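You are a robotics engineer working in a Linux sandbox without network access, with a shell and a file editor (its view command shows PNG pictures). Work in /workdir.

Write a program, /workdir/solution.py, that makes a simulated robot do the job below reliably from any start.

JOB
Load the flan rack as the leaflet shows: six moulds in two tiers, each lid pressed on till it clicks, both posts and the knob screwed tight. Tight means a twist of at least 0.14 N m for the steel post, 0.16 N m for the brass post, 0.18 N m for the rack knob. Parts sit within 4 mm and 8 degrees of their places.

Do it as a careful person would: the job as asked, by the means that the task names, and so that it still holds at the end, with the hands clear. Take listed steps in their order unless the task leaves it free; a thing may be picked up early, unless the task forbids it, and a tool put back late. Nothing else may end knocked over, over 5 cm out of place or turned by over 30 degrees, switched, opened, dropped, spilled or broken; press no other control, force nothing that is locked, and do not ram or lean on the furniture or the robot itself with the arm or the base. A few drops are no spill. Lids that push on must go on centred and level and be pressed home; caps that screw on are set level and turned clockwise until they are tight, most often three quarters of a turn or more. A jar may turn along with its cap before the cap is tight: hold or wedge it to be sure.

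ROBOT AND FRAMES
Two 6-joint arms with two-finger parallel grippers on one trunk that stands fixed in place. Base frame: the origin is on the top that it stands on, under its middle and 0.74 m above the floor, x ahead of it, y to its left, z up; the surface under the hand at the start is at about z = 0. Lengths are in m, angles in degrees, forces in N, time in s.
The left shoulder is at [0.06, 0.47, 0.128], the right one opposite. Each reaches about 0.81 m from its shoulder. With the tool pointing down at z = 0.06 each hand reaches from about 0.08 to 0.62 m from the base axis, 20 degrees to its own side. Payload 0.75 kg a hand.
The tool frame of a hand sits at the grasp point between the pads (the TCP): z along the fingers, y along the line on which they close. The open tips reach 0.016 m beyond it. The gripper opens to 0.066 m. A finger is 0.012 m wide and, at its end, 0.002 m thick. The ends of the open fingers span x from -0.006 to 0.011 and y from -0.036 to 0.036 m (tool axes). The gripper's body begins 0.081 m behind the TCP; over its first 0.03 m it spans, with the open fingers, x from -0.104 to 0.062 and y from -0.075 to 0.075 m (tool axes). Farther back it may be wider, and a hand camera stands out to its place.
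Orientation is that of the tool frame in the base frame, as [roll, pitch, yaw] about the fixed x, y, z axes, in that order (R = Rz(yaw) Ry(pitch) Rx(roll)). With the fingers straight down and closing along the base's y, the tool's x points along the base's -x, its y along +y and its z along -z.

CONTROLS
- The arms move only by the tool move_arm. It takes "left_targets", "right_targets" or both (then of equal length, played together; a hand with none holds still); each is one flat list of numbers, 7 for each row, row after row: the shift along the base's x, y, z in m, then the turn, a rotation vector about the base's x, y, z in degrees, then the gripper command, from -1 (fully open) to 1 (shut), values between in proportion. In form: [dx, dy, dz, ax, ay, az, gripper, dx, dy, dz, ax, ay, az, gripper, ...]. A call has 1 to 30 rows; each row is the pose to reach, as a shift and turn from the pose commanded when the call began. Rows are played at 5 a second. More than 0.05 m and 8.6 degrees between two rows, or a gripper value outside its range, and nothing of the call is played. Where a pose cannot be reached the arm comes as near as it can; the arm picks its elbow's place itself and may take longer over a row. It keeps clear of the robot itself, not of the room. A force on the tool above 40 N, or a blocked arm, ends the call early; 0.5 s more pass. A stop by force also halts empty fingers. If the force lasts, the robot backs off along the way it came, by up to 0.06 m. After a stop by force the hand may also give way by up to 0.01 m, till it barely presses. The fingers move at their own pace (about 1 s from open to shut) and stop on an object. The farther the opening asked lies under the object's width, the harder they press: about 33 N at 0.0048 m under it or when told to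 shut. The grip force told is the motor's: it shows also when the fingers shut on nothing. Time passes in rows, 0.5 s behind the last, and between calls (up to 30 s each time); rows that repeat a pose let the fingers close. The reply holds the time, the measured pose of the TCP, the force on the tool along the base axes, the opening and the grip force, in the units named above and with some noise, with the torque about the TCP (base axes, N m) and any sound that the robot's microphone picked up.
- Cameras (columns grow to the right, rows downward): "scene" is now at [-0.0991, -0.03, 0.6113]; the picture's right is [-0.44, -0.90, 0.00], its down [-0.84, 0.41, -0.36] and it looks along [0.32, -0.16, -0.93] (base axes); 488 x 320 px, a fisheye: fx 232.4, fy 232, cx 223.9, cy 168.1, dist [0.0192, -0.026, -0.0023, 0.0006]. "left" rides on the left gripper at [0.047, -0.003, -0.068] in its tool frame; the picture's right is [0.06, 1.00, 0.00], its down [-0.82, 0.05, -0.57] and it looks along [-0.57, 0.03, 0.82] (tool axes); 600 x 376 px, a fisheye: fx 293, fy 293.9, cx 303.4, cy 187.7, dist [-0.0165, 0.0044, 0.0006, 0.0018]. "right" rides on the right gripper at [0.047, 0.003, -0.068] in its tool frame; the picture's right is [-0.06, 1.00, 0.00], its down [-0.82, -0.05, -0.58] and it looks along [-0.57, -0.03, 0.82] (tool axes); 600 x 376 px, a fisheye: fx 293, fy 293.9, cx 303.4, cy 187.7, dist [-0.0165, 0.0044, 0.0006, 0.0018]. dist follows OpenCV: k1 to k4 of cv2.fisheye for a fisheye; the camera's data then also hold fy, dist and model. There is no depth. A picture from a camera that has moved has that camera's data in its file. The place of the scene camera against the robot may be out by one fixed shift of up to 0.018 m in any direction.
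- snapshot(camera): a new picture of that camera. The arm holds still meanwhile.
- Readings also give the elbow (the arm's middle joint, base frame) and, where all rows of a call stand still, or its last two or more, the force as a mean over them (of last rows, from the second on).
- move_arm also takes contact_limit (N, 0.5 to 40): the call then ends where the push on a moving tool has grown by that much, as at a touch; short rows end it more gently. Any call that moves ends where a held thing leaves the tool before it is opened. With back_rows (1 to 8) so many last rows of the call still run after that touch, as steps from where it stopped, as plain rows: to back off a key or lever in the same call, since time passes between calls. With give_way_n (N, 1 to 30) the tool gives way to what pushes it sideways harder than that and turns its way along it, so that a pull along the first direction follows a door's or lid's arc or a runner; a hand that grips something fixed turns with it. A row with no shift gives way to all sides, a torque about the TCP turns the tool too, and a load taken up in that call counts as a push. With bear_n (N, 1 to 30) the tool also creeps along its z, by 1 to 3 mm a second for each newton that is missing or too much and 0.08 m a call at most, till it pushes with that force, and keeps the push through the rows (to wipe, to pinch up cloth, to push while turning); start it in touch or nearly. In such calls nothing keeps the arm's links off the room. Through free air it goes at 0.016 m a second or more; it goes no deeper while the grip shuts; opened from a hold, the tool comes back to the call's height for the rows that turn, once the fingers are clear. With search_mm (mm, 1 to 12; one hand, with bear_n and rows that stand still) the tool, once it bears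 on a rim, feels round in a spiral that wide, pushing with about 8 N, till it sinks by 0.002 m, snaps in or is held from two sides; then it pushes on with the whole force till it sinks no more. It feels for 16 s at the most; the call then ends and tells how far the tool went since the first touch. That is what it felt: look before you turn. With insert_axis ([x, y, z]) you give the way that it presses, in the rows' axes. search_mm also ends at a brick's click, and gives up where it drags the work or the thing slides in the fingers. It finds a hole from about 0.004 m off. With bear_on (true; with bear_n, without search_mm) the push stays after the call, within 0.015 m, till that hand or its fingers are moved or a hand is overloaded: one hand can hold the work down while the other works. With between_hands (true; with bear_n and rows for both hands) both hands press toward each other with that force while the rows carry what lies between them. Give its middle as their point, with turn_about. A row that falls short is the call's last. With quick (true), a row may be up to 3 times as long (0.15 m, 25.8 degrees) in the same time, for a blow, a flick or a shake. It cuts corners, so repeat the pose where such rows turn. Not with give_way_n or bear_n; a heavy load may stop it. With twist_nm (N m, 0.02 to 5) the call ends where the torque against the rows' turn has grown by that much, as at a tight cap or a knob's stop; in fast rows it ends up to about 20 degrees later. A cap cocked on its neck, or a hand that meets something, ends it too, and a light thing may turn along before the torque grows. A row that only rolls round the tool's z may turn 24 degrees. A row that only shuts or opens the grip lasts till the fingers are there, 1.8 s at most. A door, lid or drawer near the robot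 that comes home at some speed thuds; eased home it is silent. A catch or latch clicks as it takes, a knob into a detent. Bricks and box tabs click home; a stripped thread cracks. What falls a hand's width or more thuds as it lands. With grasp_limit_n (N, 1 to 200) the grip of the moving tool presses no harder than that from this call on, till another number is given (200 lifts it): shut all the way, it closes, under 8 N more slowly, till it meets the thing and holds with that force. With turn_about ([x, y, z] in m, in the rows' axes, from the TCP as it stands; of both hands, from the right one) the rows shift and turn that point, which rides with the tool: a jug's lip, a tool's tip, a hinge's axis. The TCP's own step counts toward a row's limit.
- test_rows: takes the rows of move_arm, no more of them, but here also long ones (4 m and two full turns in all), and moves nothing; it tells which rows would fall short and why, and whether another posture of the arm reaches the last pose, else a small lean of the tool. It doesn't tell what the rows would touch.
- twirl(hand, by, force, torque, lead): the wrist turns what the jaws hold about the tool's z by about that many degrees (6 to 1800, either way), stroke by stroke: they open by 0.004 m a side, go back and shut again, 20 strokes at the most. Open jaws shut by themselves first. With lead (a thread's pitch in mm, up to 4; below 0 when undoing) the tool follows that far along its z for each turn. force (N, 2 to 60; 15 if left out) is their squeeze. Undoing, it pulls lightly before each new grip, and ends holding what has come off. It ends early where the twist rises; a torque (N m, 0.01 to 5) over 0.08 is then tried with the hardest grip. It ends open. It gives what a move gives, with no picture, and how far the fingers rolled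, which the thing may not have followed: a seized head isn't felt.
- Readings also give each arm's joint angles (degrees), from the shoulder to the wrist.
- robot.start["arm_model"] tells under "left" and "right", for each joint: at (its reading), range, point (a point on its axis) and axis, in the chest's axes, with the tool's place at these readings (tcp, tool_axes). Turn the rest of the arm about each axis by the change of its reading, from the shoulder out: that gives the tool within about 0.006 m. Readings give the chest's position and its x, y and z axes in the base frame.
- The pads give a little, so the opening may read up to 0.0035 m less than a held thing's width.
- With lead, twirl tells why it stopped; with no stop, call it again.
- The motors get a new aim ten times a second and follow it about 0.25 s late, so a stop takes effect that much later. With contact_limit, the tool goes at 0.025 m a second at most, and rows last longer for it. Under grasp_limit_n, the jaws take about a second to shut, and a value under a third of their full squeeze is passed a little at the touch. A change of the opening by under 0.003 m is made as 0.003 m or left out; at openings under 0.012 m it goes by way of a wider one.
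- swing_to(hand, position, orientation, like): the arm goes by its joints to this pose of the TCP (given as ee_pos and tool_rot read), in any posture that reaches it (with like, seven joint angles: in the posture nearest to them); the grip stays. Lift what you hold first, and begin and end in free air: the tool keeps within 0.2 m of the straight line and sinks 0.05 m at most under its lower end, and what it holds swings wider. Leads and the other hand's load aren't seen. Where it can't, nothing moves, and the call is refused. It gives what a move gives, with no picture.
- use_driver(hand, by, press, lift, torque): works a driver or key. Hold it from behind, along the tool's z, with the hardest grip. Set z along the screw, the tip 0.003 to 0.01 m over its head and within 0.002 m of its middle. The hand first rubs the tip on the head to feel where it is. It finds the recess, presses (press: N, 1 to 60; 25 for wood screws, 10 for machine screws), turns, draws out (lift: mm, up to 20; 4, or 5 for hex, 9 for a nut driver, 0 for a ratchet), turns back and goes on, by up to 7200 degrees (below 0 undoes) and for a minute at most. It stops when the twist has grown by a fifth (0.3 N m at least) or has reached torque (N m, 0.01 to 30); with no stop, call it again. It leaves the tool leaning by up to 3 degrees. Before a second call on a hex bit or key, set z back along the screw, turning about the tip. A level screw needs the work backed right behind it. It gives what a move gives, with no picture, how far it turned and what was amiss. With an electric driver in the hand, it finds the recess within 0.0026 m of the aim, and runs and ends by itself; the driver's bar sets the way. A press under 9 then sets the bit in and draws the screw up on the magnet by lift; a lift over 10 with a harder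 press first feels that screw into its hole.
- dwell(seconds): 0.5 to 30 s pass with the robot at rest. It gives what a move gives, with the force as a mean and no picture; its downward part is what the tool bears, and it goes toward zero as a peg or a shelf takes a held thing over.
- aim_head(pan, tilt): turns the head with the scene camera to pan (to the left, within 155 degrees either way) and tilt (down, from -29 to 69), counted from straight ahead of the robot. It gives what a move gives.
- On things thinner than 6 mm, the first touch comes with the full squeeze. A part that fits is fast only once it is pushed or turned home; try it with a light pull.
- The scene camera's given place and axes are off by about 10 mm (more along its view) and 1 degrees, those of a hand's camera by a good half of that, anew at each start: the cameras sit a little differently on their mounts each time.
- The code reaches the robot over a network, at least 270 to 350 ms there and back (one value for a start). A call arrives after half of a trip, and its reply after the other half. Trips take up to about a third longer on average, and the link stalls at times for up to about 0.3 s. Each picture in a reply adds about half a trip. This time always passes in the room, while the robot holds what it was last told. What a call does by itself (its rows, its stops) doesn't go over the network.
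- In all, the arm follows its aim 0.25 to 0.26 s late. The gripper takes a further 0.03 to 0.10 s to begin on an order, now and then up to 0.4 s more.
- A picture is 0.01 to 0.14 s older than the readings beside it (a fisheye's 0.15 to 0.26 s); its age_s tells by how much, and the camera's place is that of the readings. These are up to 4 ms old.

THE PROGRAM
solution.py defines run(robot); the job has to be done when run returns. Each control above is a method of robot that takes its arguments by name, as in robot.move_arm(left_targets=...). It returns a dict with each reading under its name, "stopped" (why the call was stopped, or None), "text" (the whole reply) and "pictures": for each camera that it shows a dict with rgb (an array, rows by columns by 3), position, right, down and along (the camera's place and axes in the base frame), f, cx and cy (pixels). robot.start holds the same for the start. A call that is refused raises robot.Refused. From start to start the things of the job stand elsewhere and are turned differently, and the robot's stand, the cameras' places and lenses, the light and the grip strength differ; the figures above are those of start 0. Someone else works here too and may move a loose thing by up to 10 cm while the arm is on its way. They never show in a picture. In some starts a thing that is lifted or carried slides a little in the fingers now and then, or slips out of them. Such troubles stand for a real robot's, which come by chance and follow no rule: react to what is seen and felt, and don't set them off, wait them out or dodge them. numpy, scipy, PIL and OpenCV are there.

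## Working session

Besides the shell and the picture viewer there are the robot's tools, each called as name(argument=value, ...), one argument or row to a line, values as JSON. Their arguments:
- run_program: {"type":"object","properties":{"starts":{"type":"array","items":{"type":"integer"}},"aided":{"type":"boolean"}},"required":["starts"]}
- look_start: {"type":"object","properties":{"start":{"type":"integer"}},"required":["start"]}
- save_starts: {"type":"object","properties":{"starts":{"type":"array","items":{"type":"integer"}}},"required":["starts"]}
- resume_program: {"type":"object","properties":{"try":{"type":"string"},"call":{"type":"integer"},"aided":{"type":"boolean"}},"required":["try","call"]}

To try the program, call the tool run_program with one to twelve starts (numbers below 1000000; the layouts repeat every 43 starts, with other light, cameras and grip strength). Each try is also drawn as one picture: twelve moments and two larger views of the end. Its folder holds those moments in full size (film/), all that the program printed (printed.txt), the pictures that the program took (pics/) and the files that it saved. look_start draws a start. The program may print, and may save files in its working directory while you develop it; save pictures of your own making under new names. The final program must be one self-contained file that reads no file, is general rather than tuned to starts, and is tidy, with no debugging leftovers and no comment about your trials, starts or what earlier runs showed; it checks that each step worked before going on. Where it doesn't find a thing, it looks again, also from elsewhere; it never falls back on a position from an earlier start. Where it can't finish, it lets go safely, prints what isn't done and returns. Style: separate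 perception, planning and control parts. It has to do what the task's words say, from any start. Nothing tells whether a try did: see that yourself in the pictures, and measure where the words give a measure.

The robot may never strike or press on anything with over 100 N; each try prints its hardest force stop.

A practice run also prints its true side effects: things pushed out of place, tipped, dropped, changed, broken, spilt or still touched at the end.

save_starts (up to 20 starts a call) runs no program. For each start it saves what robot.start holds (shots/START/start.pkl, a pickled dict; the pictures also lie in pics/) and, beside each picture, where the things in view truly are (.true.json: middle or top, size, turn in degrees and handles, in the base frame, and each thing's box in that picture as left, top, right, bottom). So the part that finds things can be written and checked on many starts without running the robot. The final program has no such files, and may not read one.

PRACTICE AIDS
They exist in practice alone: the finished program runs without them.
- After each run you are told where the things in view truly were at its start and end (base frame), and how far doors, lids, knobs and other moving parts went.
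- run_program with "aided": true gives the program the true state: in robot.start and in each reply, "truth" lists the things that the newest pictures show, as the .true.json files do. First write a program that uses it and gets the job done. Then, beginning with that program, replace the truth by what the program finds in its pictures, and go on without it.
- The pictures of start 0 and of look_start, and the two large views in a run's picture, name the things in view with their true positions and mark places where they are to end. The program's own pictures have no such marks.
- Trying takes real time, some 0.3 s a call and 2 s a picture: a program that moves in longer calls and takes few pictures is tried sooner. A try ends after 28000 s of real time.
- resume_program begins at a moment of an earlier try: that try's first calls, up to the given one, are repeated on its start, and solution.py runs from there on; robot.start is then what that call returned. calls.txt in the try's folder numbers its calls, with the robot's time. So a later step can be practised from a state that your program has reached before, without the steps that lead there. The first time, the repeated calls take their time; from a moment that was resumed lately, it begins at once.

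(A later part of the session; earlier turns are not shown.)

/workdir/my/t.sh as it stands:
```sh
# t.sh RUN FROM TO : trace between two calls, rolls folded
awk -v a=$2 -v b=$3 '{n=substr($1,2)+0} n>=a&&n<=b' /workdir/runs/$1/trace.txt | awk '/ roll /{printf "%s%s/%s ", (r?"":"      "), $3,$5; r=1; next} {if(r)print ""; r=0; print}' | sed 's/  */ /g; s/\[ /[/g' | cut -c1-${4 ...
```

```bash
cd /workdir && cat src/c_parts.py
```

```text
# ======================================================================================
# Perception: the parts (each in its own frame, with the origin in the middle of its foot)
# ======================================================================================
PLATE_RADIUS = 90 * MM
RING_CIRCLE, HOLE_CIRCLE = 56 * MM, 70 * MM
BASE_TOP = 14 * MM
SHEET = 2 * MM
HUB_TOP = 14 * MM
STEEL_BODY, BRASS_BODY, STUD = 68 * MM, 57 * MM, 24 * MM
MOULD_TOP = 42 * MM
TRAY_FLOOR = 6 * MM
FULL_GAP = 66 * MM
TRUNK_RADIUS, MOUNT_RADIUS = 50 * MM, 110 * MM


def arc(radius, height, eye, low=-np.inf, high=np.inf, channel='colour', sign=1, strength=0.03,
        count=48, centre=(0, 0)):
    """That part of a circle whose outside faces the eye by between low and high."""
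    edges = circle_edges(radius, height, channel, sign, strength, count, centre)
    faces = facing(edges, eye)
    return only(edges, (faces > low) & (faces < high))


def flanks(bottom, top, eye, count=12):
    """The two outlines of an upright cylinder or cone; its bottom and top are each a radius and a height."""
    spread = np.arccos(min(bottom[0] / np.hypot(eye[0], eye[1]), 1.0))
    sides = heading(np.arctan2(eye[1], eye[0]) + np.array([spread, -spread]))
    return [line_edges(bottom[0] * side + bottom[1] * UP, top[0] * side + top[1] * UP, side, 'colour', 1, 0.025,
                       count) for side in sides]


def ring_centres(top):
    return RING_CIRCLE * heading(np.arange(3) * 120 * DEG) + top * UP


def ring_edges(top, eye):
    walls = ((23.1, 0, -np.inf, -0.1, -1), (24.5, 6.8, -np.inf, -0.1, 1),
             (26, 0, 0.3, np.inf, 1), (26, 6.8, 0.3, np.inf, -1))
    return [arc(radius * MM, top + height * MM, eye, low, high, 'shade', sign, 0.03, 40, centre)
            for centre in ring_centres(top) for radius, height, low, high, sign in walls]


def hub_edges(eye):
    return [arc(11 * MM, HUB_TOP, eye, strength=0.02, count=36),
            arc(3.5 * MM, HUB_TOP, eye, count=24)]


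def base_edges(eye):
    return [arc(PLATE_RADIUS, BASE_TOP, eye, channel='warm', strength=0.02, count=120)
            ] + ring_edges(BASE_TOP, eye)


def ringed_edges(eye):
    return [arc(PLATE_RADIUS, SHEET, eye, count=120)] + ring_edges(SHEET, eye)


def shelf_edges(eye):
    holes = [arc(3.8 * MM, SHEET, eye, count=10, centre=radius * MM * way)
             for radius in (40, 57.8, 75.9) for way in heading(np.array([60, 180, 300]) * DEG)]
    return ringed_edges(eye) + hub_edges(eye) + holes


def hubbed_edges(eye):
    return [arc(PLATE_RADIUS, SHEET, eye, count=120)] + hub_edges(eye)


def cover_edges(eye):
    holes = [arc(4.2 * MM, SHEET, eye, low=0, channel='warm', sign=-1, strength=0.04, count=12, centre=centre)
             for centre in HOLE_CIRCLE * heading(np.arange(12) * 30 * DEG)]
    return [arc(PLATE_RADIUS, SHEET, eye, channel='warm', strength=0.04, count=120)] + hub_edges(eye) + holes


def mould_edges(eye):
    return [arc(26.5 * MM, MOULD_TOP, eye, channel='yellow', sign=-1, strength=0.04, count=72)]


def close_mould_edges(eye):
    return [arc(26.4 * MM, MOULD_TOP, eye, low=-0.3, channel='yellow', sign=-1, strength=0.04, count=72),
            arc(26.8 * MM, MOULD_TOP, eye, high=0.1, strength=0.02, count=72),
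            arc(24.7 * MM, 35.8 * MM, eye, high=-0.2, channel='shade', strength=0.015, count=72),
            arc(22 * MM, 0, eye, low=0.3)]


def lid_edges(eye):
    return [arc(29.8 * MM, 6 * MM, eye, high=0, channel='red', sign=-1, count=72),
            arc(29.8 * MM, 0, eye, low=0.02, channel='red', sign=-1, count=72),
            arc(8.6 * MM, 20.7 * MM, eye, channel='shade', sign=0, strength=0.02, count=30)]


def close_lid_edges(eye):
    return [arc(29.8 * MM, 6 * MM, eye, channel='red', sign=-1, count=72),
            arc(8.2 * MM, 21 * MM, eye, channel='shade', strength=0.012, count=30)]


def post_edges(radius, body, eye):
    shoulder = arc(radius, body, eye, count=40)
    stud = [(np.eye(4), 3 * MM, body, body + STUD)]
    return ([only(shoulder, ~behind(eye, shoulder.points, stud)), arc(radius, 0, eye, low=0.15, count=30),
             arc(3 * MM, body + STUD - MM, eye, high=-0.1, count=20)]
            + flanks((radius, 0), (radius, body), eye, 20) + flanks((3 * MM, body), (3 * MM, body + STUD), eye, 10))


def knob_edges(eye):
    return [arc(16.4 * MM, 25 * MM, eye, high=-0.05, channel='shade', count=60),
            arc(16.65 * MM, 15.4 * MM, eye, low=0.08, strength=0.02, count=60)]


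def side_edges(sections, eye):
    """The outline of a part that lies on its side; each of its sections is a cylinder or a cone."""
    edges = []
    for bottom, top in sections:
        edges += flanks(bottom, top, eye, int((top[1] - bottom[1]) / (1.8 * MM)))
        for (radius, height), outward in ((bottom, -1), (top, 1)):
            in_view = (eye[2] - height) * outward > 0.25 * np.hypot(eye[0], eye[1])
            edges.append(arc(radius, height, eye, low=-np.inf if in_view else 0, count=int(1.8 * radius / MM)))
    return edges


def lies(frame):
    return tilt_of(frame) > 45 * DEG


def at_rest(frame):
    """The frame of a part at rest: upright, unless it is clearly tilted. If it lies, its y is level."""
    if lies(frame):
        return pose(frame[:3, 3], rot(np.arctan2(frame[1, 2], frame[0, 2]) * UP) @ rot([0, tilt_of(frame), 0]))
    return frame if tilt_of(frame) > 4 * DEG else upright(frame[:3, 3], yaw_of(frame))


class Kind:
    """A sort of part. Sizes are given in mm and degrees.

    solids are its cylinders (radius, from, to) and period the turn after which it looks the same.
    edges(eye) lists what shows of it, and held_edges(eye) what it is found by in the fingers.
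    It is gripped where it is width wide, with the finger tips at the height tips, with squeeze N
    and the hand leaning by lean at most. It first meets its seat at the height entry over it, and
    sinks to the height rest; the next part sits on it at the height bears. twist is the torque
    in N m at which it is tight, if it is screwed on; drag is how far it is turned along when
    the part on it is tightened. If it can fall over, it then lies tilted by prone and shows its
    sections (radius and height at the bottom, and at the top).
    """

    def __init__(self, name, solids, edges, held_edges=None, period=0, width=0, tips=0, squeeze=0, lean=0,
                 entry=0, rest=0, bears=0, twist=0, drag=0, prone=0, sections=()):
        self.name, self.squeeze, self.twist = name, squeeze, twist
        self.edges, self.held_edges = edges, held_edges or edges
        self.side_edges = partial(side_edges, np.reshape(sections, (-1, 2, 2)) * MM)
        self.solids = [tuple(size * MM for size in solid) for solid in solids]
        self.width, self.tips, self.entry, self.rest, self.bears = np.array([width, tips, entry, rest, bears]) * MM
        self.period, self.lean, self.drag, self.prone = np.array([period, lean, drag, prone]) * DEG
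        self.radius, self.height = max(solid[0] for solid in self.solids), self.solids[-1][2]
        self.opening = min(self.width + 18 * MM, FULL_GAP)
        self.clear = self.height - self.tips + 8 * MM

    def outline(self, frame):
        """The edges that show of it in this pose, however it is turned about its own axis."""
        return self.side_edges if lies(frame) else self.held_edges if self.period else self.edges


RINGED = Kind('ringed plate', [(90, 0, 2)], ringed_edges, period=120)
BASE = Kind('base', [(90, 0, 14), (3, 14, 26)], base_edges, period=120, bears=14)
SHELF = Kind('shelf', [(90, 0, 2), (11, 2, 14)], shelf_edges, hubbed_edges, period=120,
             width=22, tips=4, squeeze=30, lean=32, entry=24, bears=14, drag=2.5)
COVER = Kind('cover', [(90, 0, 2), (11, 2, 14)], cover_edges, hubbed_edges, period=30,
             width=22, tips=4, squeeze=30, lean=32, entry=24, bears=14, drag=8.5)
MOULD = Kind('mould', [(24, 0, 20), (27, 20, 42)], mould_edges, close_mould_edges,
             width=51, tips=22, squeeze=15, lean=16, entry=7, bears=36.8,
             prone=84, sections=[(22, 0, 26.6, 42)])
LID = Kind('lid', [(30, 0, 7), (8.7, 7, 21)], lid_edges, close_lid_edges,
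           width=16, tips=9.5, squeeze=25, lean=16, entry=5, rest=2)
STEEL = Kind('steel post', [(9.5, 0, 68), (3, 68, 92)], partial(post_edges, 9.17 * MM, STEEL_BODY),
             width=19, tips=48, squeeze=40, lean=12, entry=12, rest=4.5, bears=68, twist=0.14,
             prone=90, sections=[(9.3, 0, 9.3, 68), (3, 68, 3, 92)])
BRASS = Kind('brass post', [(9.5, 0, 57), (3, 57, 81)], partial(post_edges, 9.28 * MM, BRASS_BODY),
             width=19, tips=36, squeeze=40, lean=12, entry=10, rest=4, bears=57, twist=0.16,
             prone=90, sections=[(9.3, 0, 9.3, 57), (3, 57, 3, 81)])
KNOB = Kind('knob', [(11, 0, 15), (16.7, 15, 27)], knob_edges,
            width=33, tips=13, squeeze=20, lean=16, entry=10, rest=6.3, twist=0.18,
            prone=70, sections=[(11, 0, 11, 13), (16.6, 15, 16.4, 25)])
STOCK = {COVER: 1, SHELF: 1, MOULD: 6, LID: 6, BRASS: 1, KNOB: 1, STEEL: 1}


class Thing:
    """A part, where it was last seen, and its home: the place on the table to which it can go back.

    It is staged once one hand has put it ready for the other.
    """

    def __init__(self, of_kind, at):
        self.kind, self.pose, self.home, self.staged = of_kind, at, at, False

    @property
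    def position(self):
        return self.pose[:3, 3]

    @property
    def extent(self):
        """The points under and over its middle that are as low and as high as it reaches."""
        half, tilt = self.kind.height / 2, tilt_of(self.pose)
        return apply(self.pose, half * UP) + np.outer([-1, 1], UP) * (half * np.cos(tilt) + self.kind.radius * np.sin(tilt))

    @property
    def clear(self):
        """How far over the place where they grip it the fingers pass freely."""
        return self.kind.radius + 22 * MM if lies(self.pose) else self.kind.clear

    def solids(self):
        return [(self.pose,) + solid for solid in self.kind.solids]


class Rack:
    """The base and the parts that have been put on it, in their order."""

    def __init__(self, base):
        self.base, self.parts, self.level = base, [base], base.position[2]

    def level_pose(self):
        return upright([*self.base.position[:2], self.level], yaw_of(self.base.pose))

    def move_to(self, base_pose):
        for part in self.parts[1:]:
            part.pose = base_pose @ inverse(self.base.pose) @ part.pose
        self.base.pose = base_pose

    def bears(self, thing):
        return flat_distance(thing.position, self.base.position) < PLATE_RADIUS

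    def tier(self):
        """The uppermost plate and what stands on it, in the base's frame."""
        tier = self.parts[max(k for k, part in enumerate(self.parts) if part.kind.period):]
        return [Thing(part.kind, inverse(self.base.pose) @ part.pose) for part in tier]

    def open_mould(self):
        """The first mould without a lid, while the lids of a tier are put on."""
        return self.parts[-3]

    def seat(self, kind):
        """Where the next part belongs, in the base's frame. Of the free rings the farthest comes first."""
        tier = self.tier()
        if kind is MOULD:
            rings = [tier[0].pose @ pose(centre) for centre in ring_centres(tier[0].kind.solids[0][2])]
            free = [ring for ring in rings if all(flat_distance(ring[:3, 3], part.position) > 20 * MM for part in tier)]
            return max(free, key=lambda ring: (self.base.pose @ ring)[0, 3])
        under = tier[-3] if kind is LID else tier[0] if kind.twist else next(p for p in tier if p.kind.twist)
        return upright(under.position + under.kind.bears * UP, kind.drag)

    def edges(self, eye):
        """The edges that show of the uppermost tier, in the base's frame."""
        tier, groups = self.tier(), {}
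        for part in tier:
            others = solids_of(other for other in tier[1:] if other is not part)
            for edges in part.kind.edges(apply(inverse(part.pose), eye)):
                points, turn = apply(part.pose, edges.points), part.pose[:3, :3].T
                rows = np.hstack([points, edges.along @ turn, edges.outward @ turn])
                groups.setdefault(edges[3:], []).append(rows[~behind(eye, points, others)])
        return [Edges(*np.split(np.vstack(rows), 3, axis=1), *look) for look, rows in groups.items()]


def solids_of(things):
    return [solid for thing in things for solid in thing.solids()]


def behind(eye, points, solids, margin=1.2 * MM):
    """Which points have one of the cylinders between them and the eye."""
    hidden = np.zeros(len(points), bool)
    for frame, radius, low, high in solids:
        start = apply(inverse(frame), eye)
        sight = apply(inverse(frame), points) - start
        crossings = (np.array([[low], [high]]) - start[2]) / np.where(sight[:, 2] == 0, 1e-9, sight[:, 2])
        enter, leave = np.clip(np.sort(crossings, axis=0), 0, 0.998)
        nearest = np.clip(-sight[:, :2] @ start[:2] / ((sight[:, :2] ** 2).sum(1) + 1e-12), enter, leave)
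        miss = np.linalg.norm(start[:2] + nearest[:, None] * sight[:, :2], axis=1)
        hidden |= (leave > enter) & (miss < radius + margin)
    return hidden


# ======================================================================================
# Perception: the robot's own fingers
# ======================================================================================
TIP = np.array([2.5, 0, 16]) * MM


def finger_corners(gap, side, heights):
    """The four corners of a finger's cross-section, at these heights over its tip (tool frame)."""
    front, back = -1.42 * MM - 0.36 * heights, 8.53 * MM + 0.192 * heights
    inner, outer = gap / 2 + 0.1 * heights, gap / 2 + 1.68 * MM + 0.46 * heights
    return np.array([np.c_[x, side * y, TIP[2] - heights]
                     for x, y in ((front, inner), (back, inner), (back, outer), (front, outer))])


def finger_edges(gap):
    edges = []
    for side in (1, -1):
        front, back, outer, _ = finger_corners(gap, side, np.array([0, 25, 40]) * MM)
        edges += [line_edges(back[0], front[0], [0, -side, 0], 'light', 1, 0.04, 10, 0.2),
                  line_edges(front[0], front[2], [0, -side, 0], 'light', 1, 0.04, 20, 0.06),
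                  line_edges(outer[0], outer[1], [1, side, 0], 'light', 1, 0.04, 16, 0.06)]
    return edges


def hide_fingers(picture, tool, gap):
    mask = np.zeros(picture.hidden.shape, np.uint8)
    for side in (1, -1):
        outline = picture.project(apply(tool, finger_corners(gap, side, np.arange(0, 73, 8) * MM)))
        for k in range(outline.shape[1] - 1):
            hull = cv2.convexHull(outline[:, k:k + 2].reshape(-1, 2).round().astype(np.int32))
            cv2.fillConvexPoly(mask, hull, 1)
    picture.hidden = cv2.dilate(mask, np.ones((9, 9), np.uint8)).astype(np.float32)


def locate_fingers(picture, tool):
    picture.hidden[:] = 0
    edges = finger_edges(picture.gap)
    points, outward = (np.vstack([e[field] for e in edges]) for field in (0, 2))
    steps = np.arange(-15, 15.1, 1.5) * MM
    shifts = np.stack(np.meshgrid(steps, steps, steps), -1).reshape(-1, 1, 3)
    outside, inside = (picture.sample(picture.channel('shade'),
                                      picture.project(apply(tool, points + shifts + side * outward)))
                       for side in (1.2 * MM, -1.2 * MM))
    best = shifts[np.clip(outside - inside, -1, 1).sum(1).argmax(), 0]
    return fit_edges(picture, lambda eye: edges, tool @ pose(best),
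                     sigmas(10 * MM, 10 * MM, 0.7 * DEG, 0.7 * DEG), (6, 4, 2, 2))


def finger_mount(pictures, kin, offsets):
    """The camera's pose in the frame of the fingers, from a picture that shows them well."""
    best, mount = 0.5, None
    for picture in pictures:
        fit = locate_fingers(picture, kin.forward(picture.joints + offsets))
        if fit.support > best:
            best, mount = fit.support, inverse(fit.pose) @ picture.pose
        if best > 0.93:
            break
    if mount is None:
        raise Trouble('the fingers do not show')
    return mount
```

```bash
cd /workdir && echo 44; sh my/t.sh 029_start44 672 760 200; echo; echo 52;  sh my/t.sh 029_start52 650 665 200
```

```text
44
#673 settle n 6 [-0.8 0.6] z 3.27 tilt [0.4 0.3] elbow 67
#675 shut gap 51.60 N 14.90
#676 took left mould at [466.2 101.4 5.7] lean 8 yaw -30 cost 31 true [468. 99.] z 24.0 tilt 0 yaw -90.0
#678 sight_held mould shot 678 sup 0.79 65 d [-0.5 0.5 1.4] [-2. -1.6 0. ]
#678 sight_rack rack shot 678 sup 0.65 130 d [0.2 0.1 0.2] [-0. -0.1 -0.1]
#685 settle n 6 [0.2 0.3] z -3.49 tilt [0.2 -0.4] elbow 34
#686 dip -7.72 [0.6 -0.6] z -6.37 n 1 bias -0.31
#688 dip -5.63 [0.2 -0.3] z -8.05 n 2 bias 0.09
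#688 lowered [-0.1 -0.4 -1.1] [] 
#688 release: foot [268.1 -66. 84.2] tilt 0.6 q [69.7 49.2 32.2 -1.6 93.9 16. ] true [269. -67.] z 84.0 tilt 0 yaw -113.0 r 56.2 ang 2.9 dyaw -15.0 base [325. -72.] -98.0
#690 !! Trouble: the left arm cannot reach there.
#732 sight_rack rack shot 720 sup 0.65 298 d [3.3 0.9 -0.1] [0. -0.8 -0.5]
#732 sight_rack rack shot 722 sup 0.57 179 d [3.6 2.3 -0. ] [0.5 -0.5 -0.4]
#732 sight_rack rack shot 722 sup 0.58 180 d [3.6 2.2 0. ] [0.5 -0.5 -0.4]
#732 sight_rack rack shot 701 sup 0.63 135 d [1.8 5.1 2.7] [-0.1 -0.5 0.1]
#732 stock mould [268. -66. 85.]; cover [410. -420. 6.]; lid [472. -238. 6.]; lid [300. -238. 6.]; lid [234. -478. 6.]; knob [418. -298. 6.] base [323. -72. 0.8] 51.99 offsets [-0.6 -0.1 0.2 0.6 0.4 -
#732 === t 1255 cpu 62 put on a mould 6
#732 choose left mould at [268. -66.1 85.3] lean 12 yaw -56 cost 36 spot [466.2 101.4] seat [268. -66.1 85.3]
#735 sight mould shot 735 sup 0.71 51 d [1.2 -1.1 1. ] [1.3 0.8 -0. ]
#737 sight mould shot 737 sup 0.71 51 d [-0.5 -1.1 -1.1] [0.4 1.5 -0. ]
#739 settle n 1 [0. 0.7] z 23.97 tilt [-0.4 -0.1] elbow 49
#747 settle n 6 [0.2 -1.1] z 8.76 tilt [-0.8 -0.4] elbow 52
#747 !! Trouble: the fingers do not get round the mould.

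52
#651 sight_rack rack shot 651 sup 0.74 247 d [-0.3 0. 0.3] [-0.2 0. -0.3]
#651 sight mould shot 651 sup 0.50 36 d [-0.9 1.2 1.6] [0.2 -0. -0. ]
#651 placed true [259. -84.] z 85.0 tilt 0 yaw 117.0 r 56.0 ang 2.2 dyaw -187.1 base [227. -130.] -97.0
#651 === t 1090 cpu 51 put on a mould 7
#651 choose right mould at [382. 48. 6.] lean 12 yaw 60 cost 39 spot None seat [247.6 -182.3 82.6]
#654 sight_rack rack shot 654 sup 0.64 242 d [0.3 1.9 1.6] [0.2 -0.1 -0.3]
#654 preview seat shift [-0. 0. 0.]
#656 sight mould shot 656 sup 0.83 60 d [2.2 -0.1 -2.1] [-0. 0.2 0. ]
#658 sight mould shot 658 sup 0.68 49 d [-0.7 -0.4 0.6] [-0.4 0.4 0. ]
#659 settle n 0 [-1. 0.3] z 21.67 tilt [-0.2 0.2] elbow 41
#663 settle n 2 [0.4 -0. ] z -9.84 tilt [-0.3 0. ] elbow 46
#663 !! Trouble: the fingers do not get round the mould.
```

```bash
cd /workdir && echo 55; sh my/t.sh 029_start55 398 520 230 | grep -v sight_rack; sh my/t.sh 029_start55 735 810 200| grep -v sight_rack;  sh my/t.sh 029_start55 900 925 200
```

```text
55
#404 settle n 6 [0.7 0.2] z 0.54 tilt [0.3 0. ] elbow 118
#406 shut gap 20.20 N 27.10
#407 took left shelf at [401.6 231.2 6.7] lean 20 yaw -20 cost 66 true [400. 233.] z 22.0 tilt 1 yaw -89.0
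#408 > move_arm stopped in row 12 (left hand): the held thing left the tool; the commanded pose is now the measured one
#408 !! Trouble: the left arm was stopped: stopped in row 12 (left hand): the held thing left the tool; the commanded pose is now the measured one.
#451 stock cover [408. -472. 6.]; shelf [308. 12. 6.]; mould [228. 198. 6.]; mould [466. 50. 6.]; mould [228. 288. 6.]; lid [468. -290. 6.]; lid [234. -532. 6.]; lid [132. -356. 0.]; brass post [312. -358. 6.]; knob [416. -350. 6.
#451 === t 798 cpu 56 put on a shelf 10
#451 choose right shelf at [308. 12. 6.] lean 0 yaw 74 cost 5 spot None seat [253.6 -120.4 84.1]
#453 preview seat shift [0. 0. 0.]
#455 sight shelf shot 455 sup 0.35 132 d [1.3 8. 5. ] [0. 0.4 3.3]
#455 search_fallen shelf shot 455 sup 0.86 328 d [2.7 7.7 5.1] [-3.2 0.7 24.6]
#457 sight shelf shot 457 sup 0.35 93 d [-0.7 -0.7 3.1] [-0.6 0.2 1. ]
#457 !! Trouble: the shelf is not where it was seen.
#499 stock cover [408. -474. 6.]; shelf [286. -10. 0.]; mould [230. 290. 6.]; mould [230. 198. 6.]; mould [466. 50. 6.]; lid [470. -290. 6.]; lid [236. -534. 6.]; lid [130. -354. 0.]; brass post [310. -358. 6.]; knob [416. -350. 6
#499 === t 923 cpu 83 put on a shelf 10
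#499 choose right shelf at [286. -10. 0.] lean 0 yaw 75 cost 5 spot None seat [253.6 -120.6 82.6]
#501 preview seat shift [0. 0. 0.]
#503 sight shelf shot 503 sup 0.09 25 d [1.9 -6.1 1.3] [0.2 -0.1 22.5]
#503 search_fallen shelf shot 503 sup 0.83 344 d [24.9 29.7 11.1] [-3.2 0.7 24.7]
#505 sight shelf shot 505 sup 0.79 231 d [-0.1 -0.1 0.1] [-3.1 0.1 -0.1]
#506 settle n 0 [0.3 0.7] z 12.33 tilt [0.3 -0.2] elbow 54
#507 settle n 0 [0.2 -0.1] z 0.22 tilt [-0.1 -0. ] elbow 55
#509 shut gap 21.60 N 27.00
#510 took right shelf at [310.8 19.6 11.2] lean 0 yaw 105 cost 7 true [314. 19.] z 14.0 tilt 4 yaw -126.0
#512 sight_held shelf shot 512 sup 0.74 185 d [-0.6 -1. -2.3] [-2. 1. -0.2]
#519 settle n 6 [0.2 0.8] z -1.97 tilt [-0.1 0.5] elbow 97
#520 dip -5.03 [-0.2 0.5] z -8.15 n 1 bias -0.04
#739 sight mould shot 739 sup 0.69 50 d [-0.1 -0.1 1.7] [0.1 -0.3 0. ]
#739 placed true [239. -71.] z 85.0 tilt 0 yaw -119.0 r 54.8 ang 1.4 dyaw -199.0 base [259. -122.] 80.0
#739 === t 1306 cpu 106 put on a mould 6
#739 choose left mould at [466. 50. 6.] lean 8 yaw -20 cost 25 spot [144. 52.] seat [219.8 -167.8 84.1]
#741 sight mould shot 741 sup 0.82 59 d [-0.3 -1.1 -1. ] [-0. 0.1 -0. ]
#743 sight mould shot 743 sup 0.62 45 d [0.1 -0.3 0.5] [-0.1 0.1 -0. ]
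#745 settle n 1 [0.1 0.6] z 22.21 tilt [-0.2 -0.1] elbow 40
#750 settle n 3 [-0.3 0.1] z 8.52 tilt [-0. -0.] elbow 42
#750 !! Trouble: the fingers do not get round the mould.
#792 stock cover [410. -470. 6.]; mould [466. 50. 6.]; lid [468. -290. 6.]; lid [234. -534. 6.]; lid [130. -356. 0.]; knob [414. -350. 6.] base [256.9 -126.2 -0.7] -10.55 offsets [-0.4 0.1 -0.2 1. 1.6
#792 === t 1411 cpu 115 put on a mould 6
#792 choose left mould at [466. 50. 6.] lean 8 yaw 10 cost 33 spot [144. 52.] seat [221.3 -168.6 83.7]
#795 sight mould shot 795 sup 0.79 57 d [0.1 0.7 -1.2] [-0.2 0.2 -0. ]
#797 sight mould shot 797 sup 0.64 46 d [-0.4 -0.2 1.7] [-0.3 0.5 0. ]
#798 settle n 0 [0.7 -0. ] z 27.02 tilt [-0.2 -0.2] elbow 41
#802 settle n 2 [0.1 0.2] z 9.23 tilt [0.1 -0.1] elbow 44
#802 !! Trouble: the fingers do not get round the mould.
#900 settle n 0 [-0.1 -0.5] z 14.35 tilt [0. -0.] elbow 149
#901 settle n 0 [-0.1 -0.3] z 0.47 tilt [0.1 0. ] elbow 150
#903 shut gap 16.50 N 27.20
#904 took right lid at [234.6 -531.8 5.1] lean 0 yaw -60 cost 82 true [234. -530.] z 30.0 tilt 1 yaw -90.0
#906 sight_held lid shot 906 sup 0.65 41 d [-0.4 -1.6 -1.7] [-2.7 -1.1 0. ]
#906 sight_rack rack shot 906 sup 0.51 128 d [0. 0.2 -0.1] [-0. -0.1 0.1]
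#909 settle n 2 [0.1 -0.5] z 1.22 tilt [0.6 -0.6] elbow 89
#910 dip -8.22 [1. 0.6] z -3.77 n 1 bias -0.12
#910 lowered [0.8 0.5 1.3] [] lid-mould [0. 0.] z 37 tilt 1/0
#913 > move_arm heard: snap
#913 press 22 moved [-1.3 0.1 -4.7] lean 3 lid-mould [0. 0.] z 37 tilt 0/0
#913 pressed lid-mould [0. 0.] z 37 tilt 0/0
#913 release: foot [311.4 -133.5 118.1] tilt 0.3 q [50.3 12.8 88.8 6.4 77.3 14.8] true [314. -132.] z 122.0 tilt 0 yaw 10.0 r 55.9 ang -0.3 dyaw -70.0 base [259. -122.] 80.0
#918 sight_rack rack shot 918 sup 0.64 178 d [0.2 0.3 0.1] [-0.1 -0.1 -0.1]
#918 sight lid shot 918 sup 0.82 82 d [1.6 0. -1. ] [0.2 -0.1 0. ]
#918 placed true [314. -133.] z 122.0 tilt 0 yaw 9.0 r 56.1 ang -1.3 dyaw -71.0 base [259. -122.] 80.0
#918 === t 1668 cpu 130 put on a lid 4
#918 choose right lid at [468. -290. 6.] lean 0 yaw 20 cost 87 spot None seat [236.1 -72.4 120.9]
#920 sight_rack rack shot 920 sup 0.51 177 d [1.3 -1. -0.5] [-0.5 -0.7 -0.3]
#920 !! Trouble: the mould that is to get its lid does not show.
```

```bash
cd /workdir && cat my/raw.py; cat dev/harness.py
```

```text
import sys; sys.path.insert(0,'/workdir/my')
from v import load
import numpy as np
np.set_printoptions(precision=1,suppress=True,linewidth=200,sign=' ')
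run,a,b=sys.argv[1],int(sys.argv[2]),int(sys.argv[3]); L,C=load(run)
for n in range(a,b+1):
    c=C[n]; r=c.get('r') or {}
    if c['name']=='snapshot': print(n,'snap'); continue
    s='left' if 'left_targets' in c['kw'] or c['kw'].get('hand')=='left' else 'right'
    rows=np.reshape(c['kw'].get(s+'_targets',[0]*7),(-1,7))
    print(n,len(rows),'rows',rows[-1,:3]*1e3,rows[-1,3:6],'pos',np.array(r[s+'_ee_pos'])*1e3,'rot',np.array(r[s+'_tool_rot']),'F',np.array(r[s+'_contact_force']),'T',r[s+'_wrist_torque'],'gap %.1f'%(r[s+'_finger_gap']*1e3),r.get('heard') or '')


# ---- dev harness ----
import pickle, traceback, os, time, re, builtins
LOGF = TRACE = None
def _load(run):
    out = []
    with open('/workdir/runs/%s/log.pkl' % run, 'rb') as f:
        while True:
            try: x = pickle.load(f)
            except Exception: break
            out.append(x)
    files = sorted((f for f in os.listdir('/workdir/runs/%s/pics' % run) if f.endswith('.png') and not f.startswith('000')), key=lambda f: int(f.split('_')[0]))
    shots = [p for x in out if x['kind'] == 'call' for p in ((x.get('r') or {}).get('pictures') or {}).values() if 'path' not in p]
    for p, f in zip(shots[::-1], files[::-1]): p['path'] = '/workdir/runs/%s/pics/%s' % (run, f)
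    return out
def _unpack(r):
    if not r.get('pictures'): return r
    return dict(r, pictures={k: p if 'rgb' in p else dict(p, rgb=cv2.imread(p['path'])[..., ::-1]) for k, p in r['pictures'].items()})
def note(kind, **kw):
    if kind == 'call' and kw.get('r') and kw['r'].get('pictures'):
        kw['r'] = dict(kw['r'], pictures={k: {a: b for a, b in p.items() if a != 'rgb'} for k, p in kw['r']['pictures'].items()})
    if LOGF: pickle.dump(dict(kind=kind, **kw), LOGF); LOGF.flush()
def say(*a):
    if TRACE:
        builtins.print('#%d' % REC.n, *['%.2f' % x if isinstance(x, (float, np.floating)) else x for x in a], file=TRACE, flush=True)
def print(*a):
    say('!!', *a); builtins.print('#%d' % REC.n, *[str(x)[:150] for x in a])
    _TROUBLES.append(a)
    if len(_TROUBLES) > _MOST[0]: raise RuntimeError('enough')
_TROUBLES, _MOST = [], [5]
_PLAIN = re.compile(r"^(t|(left|right)_[a-z_ ]+|chest \w+|head pan, tilt|(left|right) joints allow.*?):")
class Recorder:
    def __init__(s, robot, past=(), start=None):
        s.robot, s.past, s.n, s.truth, s.t = robot, list(past), 0, [], 0
        s.start = start or robot.start
        s.Refused = getattr(robot, 'Refused', Exception)
        note('start', r=s.start, n=0)
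    def __getattr__(s, name):
        def call(**kw):
            s.n += 1
            if s.past:
                l = s.past.pop(0)
                assert l['name'] == name, ('replay differs', s.n, l['name'], name)
                if l.get('refused'):
                    note('call', name=name, kw=kw, refused=l['refused'], n=s.n); raise s.Refused(l['refused'])
                r = _unpack(l['r'])
            else:
                try: r = getattr(s.robot, name)(**kw)
                except s.Refused as e:
                    note('call', name=name, kw=kw, refused=str(e), n=s.n); say('   REFUSED', name, str(e)[:300]); raise
            ex = [l for l in r['text'].split('\n') if l.strip() and not _PLAIN.match(l)] if name != 'snapshot' else []
            if ex: say('     >', name, ' | '.join(ex)[:400])
            note('call', name=name, kw=kw, r=r, n=s.n); s.last = r; s.t = r.get('t', s.t)
            if r.get('truth'): s.truth = r['truth']
            return r
        return call
_fit_edges, _LASTFIT = fit_edges, [None]
def fit_edges(picture, model, guess, sigma, reaches, covered=None):
    f = _fit_edges(picture, model, guess, sigma, reaches, covered); _LASTFIT[0] = (model, covered, f); return f
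def _traced(name, guess_of):
    inner = globals()[name]
    def outer(picture, *a, **kw):
        f = inner(picture, *a, **kw); model, covered, _ = _LASTFIT[0]
        P = np.vstack([apply(f.pose, e.points) for e in model(apply(inverse(f.pose), picture.pose[:3, 3]))])
        if covered: P = P[~covered(P)]
        label, guess = guess_of(*a, **kw); d = step_between(guess, f.pose)
        note('fit', n=REC.n, name=name + ' ' + label, fit=tuple(f), guess=guess, cam=picture.pose.copy(), shot=getattr(picture, 'shot', None), pixels=picture.project(P).astype(np.float32), hand=(picture.camera, picture.joints, picture.gap), tool=getattr(picture, 'tool', None), blockers=[x for x in list(a) + list(kw.values()) if isinstance(x, list)], parts=[(t.kind.name, t.pose.copy()) for t in JOB[0].rack.parts])
        say('    ', name, label, 'shot', getattr(picture, 'shot', None), 'sup', f.support, f.matches, 'd', d[:3] / MM, d[3:] / DEG)
        return f
    globals()[name] = outer
_traced('sight', lambda kind, guess, *a, **k: (kind.name, guess))
_traced('search_fallen', lambda kind, place, *a: (kind.name, upright(place)))
_traced('sight_held', lambda kind, tool, hold: (kind.name, tool @ hold))
_traced('sight_rack', lambda rack, *a, **k: ('rack', rack.base.pose))
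def _after(cls, name, fn, before=None):
    inner = getattr(cls, name)
    def outer(self, *a, **kw):
        if before: before(self, *a, **kw)
        r = inner(self, *a, **kw)
        if fn: fn(self, r, *a, **kw)
        return r
    setattr(cls, name, outer)
_TRUE = {'mould': 'flan mould', 'lid': 'mould lid', 'shelf': 'rack shelf', 'cover': 'rack cover', 'steel post': 'steel post', 'base': 'flan rack base'}
def _true(thing):
    T = [t for t in REC.truth if t['name'] == _TRUE.get(thing.kind.name)]
    return min(T, key=lambda t: np.linalg.norm(np.r_[t['centre'][:2], t['foot_top_z'][0]] - thing.position), default=None)
def _true_text(job, thing):
    t, b = _true(thing), _true(job.rack.base)
    if not t: return ''
    s = 'true %s z %.1f tilt %s yaw %s' % (np.array(t['centre'][:2]) / MM, t['foot_top_z'][0] / MM, t['tilt'], t['yaw'])
    if b and job.rack.bears(thing):
        d = np.array(t['centre'][:2]) - b['centre'][:2]
        s += ' r %.1f ang %.1f dyaw %.1f base %s %s' % (np.hypot(*d) / MM, wrap(np.arctan2(d[1], d[0]) - (b['yaw'] + 30) * DEG, 120 * DEG) / DEG, wrap((t['yaw'] - b['yaw']) * DEG, thing.kind.period or 7) / DEG, np.array(b['centre'][:2]) / MM, b['yaw'])
    return s
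def _move_text(m): return '%s %s at %s lean %.0f yaw %.0f cost %.0f' % (m.arm.side, m.thing.kind.name, m.thing.position / MM, tilt_of(-m.grasp) / DEG, tool_yaw(m.thing.pose @ m.grasp) / DEG, m.cost)
JOB = []
_after(Job, 'work', None, JOB.append)
_after(Arm, 'look', lambda s, p: (setattr(p, 'shot', REC.n), setattr(p, 'tool', s.tool)))
def _settled(s, r, target, point=TIP, way=UP, **k):
    d = apply(s.tool, point) - apply(target, point)
    say('     settle n', REC.n - s.__dict__.pop('_n0'), (d - way * d[2])[:2] / MM, 'z', d[2] / MM, 'tilt', step_between(target, s.tool)[3:5] / DEG, 'elbow %.0f' % (s.q[2] / DEG))
    s._dip = (target, way)
def _dipped(s, r, point, rise, short):
    target, way = s._dip; d = apply(s.tool, point) - apply(target, point)
    say('     dip', rise / MM, (d - way * d[2])[:2] / MM, 'z', d[2] / MM, 'n', REC.n - s.__dict__.pop('_n1'), 'bias', s.bias[1] / DEG)
_after(Arm, 'settle', _settled, lambda s, *a, **k: setattr(s, '_n0', REC.n))
_after(Arm, 'dip', _dipped, lambda s, *a, **k: setattr(s, '_n1', REC.n))
_after(Arm, 'shut', lambda s, r, *a: say('     shut gap', s.gap / MM, 'N', s.squeeze))
_after(Arm, 'roll', lambda s, r, angle: say('       roll %.0f twist' % (angle / DEG), s.twist, 'F', np.array(REC.last[s.side + '_contact_force'])))
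_after(Arm, 'press', lambda s, r, force: say('     press', force, 'moved', rot(-s.kin.azimuth(s.tool[:3, 3]) * UP) @ (apply(s.tool, TIP) - s.__dict__.pop('_p0')) / MM, 'lean %.0f' % (tilt_of(-s.tool) / DEG), _rel(s, LID)), lambda s, force: setattr(s, '_p0', apply(s.tool, TIP)))
class _P(pickle.Pickler):
    def persistent_id(s, o): return ('kind', o.name) if isinstance(o, Kind) else ('robot', 0) if isinstance(o, Recorder) else None
class _U(pickle.Unpickler):
    def persistent_load(s, i): return REC if i[0] == 'robot' else next(k for k in list(STOCK) + [BASE] if k.name == i[1])
def _plain(job):
    things = job.loose + (job.rack.parts if job.rack else [])
    return dict(things=[t.__dict__ for t in things], nloose=len(job.loose), level=job.rack.level, ground=job.ground.__dict__, slack=job.slack and job.slack.side,
                rest={k: v for k, v in job.__dict__.items() if k not in ('arms', 'rack', 'ground', 'slack', 'loose', 'missed')},
                arms=[{k: v for k, v in a.__dict__.items() if k not in ('kin', 'held', 'robot')} for a in job.arms])
def _restore(job, d):
    things = [Thing(t['kind'], t['pose']) for t in d['things']]
    for t, x in zip(things, d['things']): t.__dict__.update(x)
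    job.loose, parts = things[:d['nloose']], things[d['nloose']:]
    job.rack = Rack(parts[0]); job.rack.parts, job.rack.level = parts, d['level']
    job.ground = Ground.__new__(Ground); job.ground.__dict__.update(d['ground']); job.__dict__.update(d['rest'])
    for a, x in zip(job.arms, d['arms']): a.__dict__.update(x)
    job.slack = next((a for a in job.arms if a.side == d['slack']), None)
def _step(s):
    say('=== t %.0f cpu %.0f' % (REC.t, time.process_time()), s.undone()[0], len(s.undone()))
    if s.rack:
        import gzip
        with gzip.open('state_%d.pkl' % REC.n, 'wb') as f: _P(f).dump(_plain(s))
_after(Job, 'step', None, _step)
_after(Job, 'preview', lambda s, r, move, seat: say('  preview seat shift', step_between(seat, s.rack.seat(move.thing.kind))[:3] / MM))
_after(Job, 'sink', lambda s, r, arm, kind, tool: say('  lowered', step_between(tool, arm.tool)[:3] / MM, arm.sounds, _rel(arm, kind)))
_after(Job, 'on_stud', lambda s, r, arm, seat: say('  on stud', r, (inverse(s.rack.base.pose @ seat) @ arm.tool @ arm.hold)[:3, 3] / MM, _true_text(s, Thing(arm.held.kind, arm.tool @ arm.hold))))
_after(Arm, 'swivel', lambda s, r, p, a: say('  swivel', a / DEG, 'foot moved', (apply(s.tool, p) - s.__dict__.pop('_f0')) / MM), lambda s, p, a: setattr(s, '_f0', apply(s.tool, p)))
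_after(Job, 'press_home', lambda s, r, arm: say('  pressed', _rel(arm, LID)))
_after(Arm, 'wind', lambda s, r, *a: say('   wound', np.array(r) * 100, 'idle', np.mean(s.idle_twists)))
def _rel(arm, kind):
    if kind is not LID: return str()
    p = apply(arm.tool, TIP); near = lambda name: min([t for t in REC.truth if t['name'] == name], key=lambda t: np.hypot(*(np.array(t['centre']) - p)[:2]) + abs(t['foot_top_z'][1] - p[2]), default=None)
    a, b = near('mould lid'), near('flan mould')
    return 'lid-mould %s z %.0f tilt %s/%s' % ((np.array(a['centre']) - b['centre'])[:2] / MM, (a['foot_top_z'][0] - b['foot_top_z'][0]) / MM, a['tilt'], b['tilt']) if a and b else str()
_after(Job, 'choose', lambda s, r, kind, target: say('  choose', _move_text(r[0]), 'spot', None if r[1] is None else r[1][:2, 3] / MM, 'seat', target[:3, 3] / MM))
_after(Job, 'take', lambda s, r, *a: say('  took', _move_text(r), _true_text(s, r.thing)))
_after(Job, 'release', None, lambda s, arm, thing: say('  release: foot', (arm.tool @ arm.hold)[:3, 3] / MM, 'tilt %.1f' % (tilt_of(arm.tool @ arm.hold) / DEG), 'q', arm.q / DEG, _true_text(s, thing)))
_after(Job, 'lay_down', lambda s, r, arm: say('  laid down', [(t['name'], t['tilt']) for t in REC.truth if t['tilt'] > 5]))
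_after(Job, 'refind', lambda s, r, arm, thing, w: tilt_of(thing.pose) > DEG and say('  refound', thing.extent[0] / MM, 'axis', thing.pose[:3, 2] * 100, 'q', arm.q / DEG, _true_text(s, thing)))
_after(Job, 'inspect', lambda s, r, move, seat: say('  placed', _true_text(s, move.thing)))
_after(Job, 'regrip', lambda s, r, arm, thing, h, sq: say('   regrip h', r / MM, 'N', sq, _true_text(s, thing), '| plate', _true_text(s, [p for p in s.rack.parts if p.kind.period][-1])))
_after(Job, 'note_stock', lambda s, r, p: (say('  stock', '; '.join('%s %s' % (t.kind.name, (t.position / MM).round()) for t in s.loose), 'base', s.rack.base.position / MM, yaw_of(s.rack.base.pose) / DEG, 'offsets', *[a.offsets / DEG for a in s.arms]), note('stock', n=REC.n, ground=s.ground.__dict__, loose=[(t.kind.name, t.pose) for t in s.loose])))
np.set_printoptions(precision=1, suppress=True, linewidth=200, sign=' ')
_job = run
def run(robot):
    global REC, LOGF, TRACE
    cv2.setNumThreads(1)
    LOGF, TRACE = open('log.pkl', 'wb'), open('trace.txt', 'w')
    start = None
    if RESUME:
        start = pickle.load(open('/workdir/runs/%s/log.pkl' % RESUME[0], 'rb'))['r']
    REC = Recorder(robot, (), start)
    if RESUME:
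        import gzip
        REC.n = RESUME[1]; init = Job.__init__
        def resumed(job, robot):
            init(job, robot); _restore(job, _U(gzip.open('/workdir/runs/%s/state_%d.pkl' % RESUME)).load())
        Job.__init__ = resumed
    try: _job(REC)
    except Exception: say(traceback.format_exc()); builtins.print(traceback.format_exc()[-600:])
    finally:
        say('end t %.0f cpu %.0f' % (REC.t, time.process_time())); LOGF.close(); TRACE.close()
```

```bash
cd /workdir && python my/raw.py 029_start55 742 751; echo; python my/raw.py 029_start55 796 803; echo;  python my/raw.py 029_start52 657 664; echo; python my/raw.py 029_start44 736 748
```

```text
742 7 rows [  9.5  -1.5 -22.8] [ 1.3  3.9  0. ] pos [ 467.9   45.6   70.1] rot [-179.9    5.5  160.4] F [ 13.2 -13.9   1.1] T [0.12, 0.01, -0.03] gap 65.8 
743 snap
744 2 rows [-5.6 -1.7 -7.9] [ 1.   0.2 -0.5] pos [ 467.4   48.2   63.8] rot [ 179.2    5.1  160.7] F [ 11.7 -11.5   1.4] T [0.08, 0.04, -0.08] gap 65.8 
745 2 rows [ 3.3 -4.3 10.1] [-2.1 -0.8 -0.2] pos [ 468.1   44.9   66.8] rot [-179.9    5.9  160.7] F [-0.8  0.  -4. ] T [-0.02, -0.1, 0.11] gap 65.8 
746 6 rows [ -2.9  -0.8 -29.1] [ 1.2  0.5 -0.8] pos [ 468.2   42.6   49.8] rot [-179.5    6.5  160.2] F [ 7.3 -7.1  1.9] T [0.07, 0.11, 0.01] gap 65.8 
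747 5 rows [ 3.4  1.5  0.2] [ 0.3  0.1  1.1] pos [ 468.2   43.7   53.7] rot [-180.     6.   160.8] F [-12.8  14.2  -1.1] T [-0.13, -0.01, -0.11] gap 65.8 
748 2 rows [-1.5  0.9  3.9] [-0.1  0.1 -0.4] pos [ 468.3   43.1   53.6] rot [-179.8    6.1  160.6] F [ 2.9 -2.7  0.3] T [0.09, 0.0, 0.08] gap 65.8 
749 2 rows [-0.7  0.8 -0.2] [ 0.2  0.2  0. ] pos [ 465.7   45.8   51.7] rot [ 179.7    5.2  160.6] F [-8.5 10.3 -3.2] T [-0.08, -0.04, -0.05] gap 65.8 
750 2 rows [ 2.4 -1.4  0.5] [-0.4 -0.7 -0. ] pos [ 467.6   44.3   53.1] rot [ 179.9    5.8  160.5] F [-8.5 10.3 -2.2] T [-0.01, 0.05, 0.09] gap 65.8 
751 7 rows [-1.3  0.8 26.8] [ 0.4  0.5 -0.1] pos [ 467.    44.    83.4] rot [-180.     5.8  160.4] F [-9.7 10.5 -2.1] T [-0.03, -0.14, 0.07] gap 65.8 

796 7 rows [ 13.    3.5 -21. ] [-0.3 -0.7  0.5] pos [ 466.6   44.8   69.7] rot [-179.1    9.5 -169.8] F [ 11.7 -14.7   1.6] T [0.04, 0.1, -0.02] gap 65.8 
797 snap
798 2 rows [-2.5 -5.9  5.1] [-0.5 -0.5 -0.3] pos [ 467.4   44.4   73.3] rot [-178.9    9.7 -169.4] F [ 2.  -1.6 -1.6] T [0.02, 0.12, -0.07] gap 65.8 
799 6 rows [ -1.    0.5 -30.1] [ 0.6  0.5 -0.2] pos [ 467.8   43.1   52.4] rot [-178.3   10.1 -169.2] F [ 6.1 -5.3  1.8] T [0.04, 0.1, -0.05] gap 65.8 
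800 5 rows [ 3.9  2.3 -0.9] [ 0.1  0.3 -0.1] pos [ 468.4   42.2   56.3] rot [-178.5   10.  -169.6] F [-1.1  0.2  1.2] T [0.13, 0.02, 0.09] gap 65.8 
801 2 rows [-4.9  2.3  3.5] [ 0.8  0.5  0.3] pos [ 466.    45.5   53.6] rot [-179.5    9.5 -169.7] F [ 7.2 -7.   0.9] T [-0.12, 0.01, -0.01] gap 65.8 
802 2 rows [ 1.6 -2.   0.3] [-0.6 -0.5 -0.1] pos [ 466.8   44.5   55.5] rot [-179.2    9.7 -169.6] F [ 5.9 -6.2  1.6] T [0.02, 0.1, -0.07] gap 65.8 
803 7 rows [ 0.5 -0.7 30.1] [ 0.  -0.  -0.3] pos [ 466.5   44.1   83.8] rot [-179.1    9.6 -169.6] F [-7.5  8.7 -1.9] T [-0.02, -0.06, 0.07] gap 65.8 

657 7 rows [ 10.8  11.4 -33.2] [-0.4  0.4  0.8] pos [ 378.7   55.4   76. ] rot [ 178.7   13.5 -124.9] F [ 0.7  2.8  3.6] T [-0.07, 0.06, -0.05] gap 65.9 
658 snap
659 2 rows [ 2.8 -2.7 -4.6] [-0.   0.5 -1.2] pos [ 380.5   53.1   70.1] rot [ 178.4   12.9 -125.4] F [ 0.6  2.2  3.1] T [-0.12, -0.03, 0.06] gap 65.9 
660 6 rows [  1.5  -0.7 -25.3] [-0.2 -0.2 -0.2] pos [ 382.    53.7   44.7] rot [ 178.4   12.9 -125.6] F [ 0.3  3.1  3.5] T [-0.11, 0.05, 0.05] gap 65.9 
661 2 rows [-5.   2.5  9. ] [ 0.6 -0.6  0.9] pos [ 381.8   51.6   39.1] rot [ 178.7   12.5 -125.5] F [ 10.6  15.9   0. ] T [-0.05, 0.11, -0.06] gap 65.9 
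662 2 rows [ 2.6  1.  -3.7] [ 0.3  0.2 -0.3] pos [ 380.9   51.2   37.3] rot [ 178.7   12.4 -125.5] F [-3.5 -5.7 -1.2] T [-0.08, -0.05, 0.01] gap 65.9 
663 2 rows [ 1.4  1.3  0.6] [ 0.4 -0.4  0. ] pos [ 381.9   52.9   38.6] rot [ 178.6   13.  -125.5] F [-5.6 -9.7 -1.6] T [-0.01, -0.09, 0.04] gap 65.9 
664 8 rows [-1.9 -2.8 44.4] [-0.6  0.5 -0.3] pos [ 380.8   51.7   85.4] rot [ 178.4   12.5 -125.8] F [ -7.7 -12.9  -3.5] T [0.06, -0.12, -0.02] gap 65.9 

736 7 rows [ 11.2  -6.5 -19.3] [-0.3 -0.7  1.6] pos [263.6 -67.2 152.4] rot [-179.8   12.5  126.7] F [  6.5 -17.    2.7] T [0.11, 0.14, -0.09] gap 65.4 
737 snap
738 2 rows [-5.6 -2.3 -7.2] [ 0.3  0.1 -0.5] pos [263.3 -66.9 144.9] rot [-179.9   12.4  126.8] F [  5.8 -15.2   2.1] T [0.11, 0.11, -0.09] gap 65.4 
739 2 rows [ 3.  -2.  10.3] [-1.6 -0.5 -0.2] pos [263.2 -68.3 149.4] rot [-179.6   13.1  126.6] F [ 0.1 -1.6 -4.5] T [-0.09, 0.0, 0.0] gap 65.4 
740 6 rows [ -2.2  -1.9 -29.3] [ 1.1  0.3  0.1] pos [263.5 -70.9 131.3] rot [-179.5   13.6  126.7] F [ 4.1 -9.8  1.8] T [0.16, 0.12, -0.09] gap 65.4 
741 5 rows [ 3.1  4.  -6.3] [ 1.2  0.5 -0.2] pos [262.6 -67.7 128.7] rot [-179.8   12.8  126.5] F [-0.8  0.6  0.6] T [-0.11, 0.0, 0.04] gap 65.4 
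742 2 rows [-0.8 -4.4 10.4] [-1.8 -0.7  0.1] pos [263.4 -69.6 132.4] rot [-179.7   13.3  126.6] F [-1.2  3.2 -2.2] T [0.13, 0.1, -0.07] gap 65.4 
743 2 rows [-0.5  1.6 -0.5] [ 0.5  0.2  0. ] pos [263.5 -69.7 132.7] rot [-179.8   13.4  126.6] F [ 0.7 -2.  -1.2] T [0.0, 0.06, -0.04] gap 65.4 
744 2 rows [-0.2  0.7 -0.2] [ 0.2  0.1  0. ] pos [262.8 -67.7 133.8] rot [-179.9   12.8  126.6] F [-2.5  8.3 -3.3] T [-0.08, -0.12, -0.01] gap 65.4 
745 2 rows [ 0.4 -1.3  0.4] [-0.4 -0.1 -0. ] pos [263.5 -69.5 134.4] rot [-179.7   13.3  126.6] F [ 0.  -0.5 -1.1] T [0.2, 0.0, -0.01] gap 65.4 
746 2 rows [-0.5  1.4 -0.4] [ 0.4  0.1  0. ] pos [262.8 -68.3 133.7] rot [-179.8   12.9  126.6] F [-1.   3.8 -2.4] T [-0.09, -0.07, 0.03] gap 65.4 
747 2 rows [ 0.4 -1.3  0.4] [-0.4 -0.1 -0. ] pos [263.3 -70.1 134.2] rot [-179.6   13.5  126.6] F [ 2.4 -6.6  0. ] T [0.09, 0.01, -0.01] gap 65.4 
748 7 rows [ 0.  -1.8 29.5] [-0.1  0.  -0.3] pos [263.7 -71.  169.6] rot [-179.5   14.3  126.5] F [-5.1 15.9 -5.5] T [-0.09, -0.05, 0.08] gap 65.4 
```

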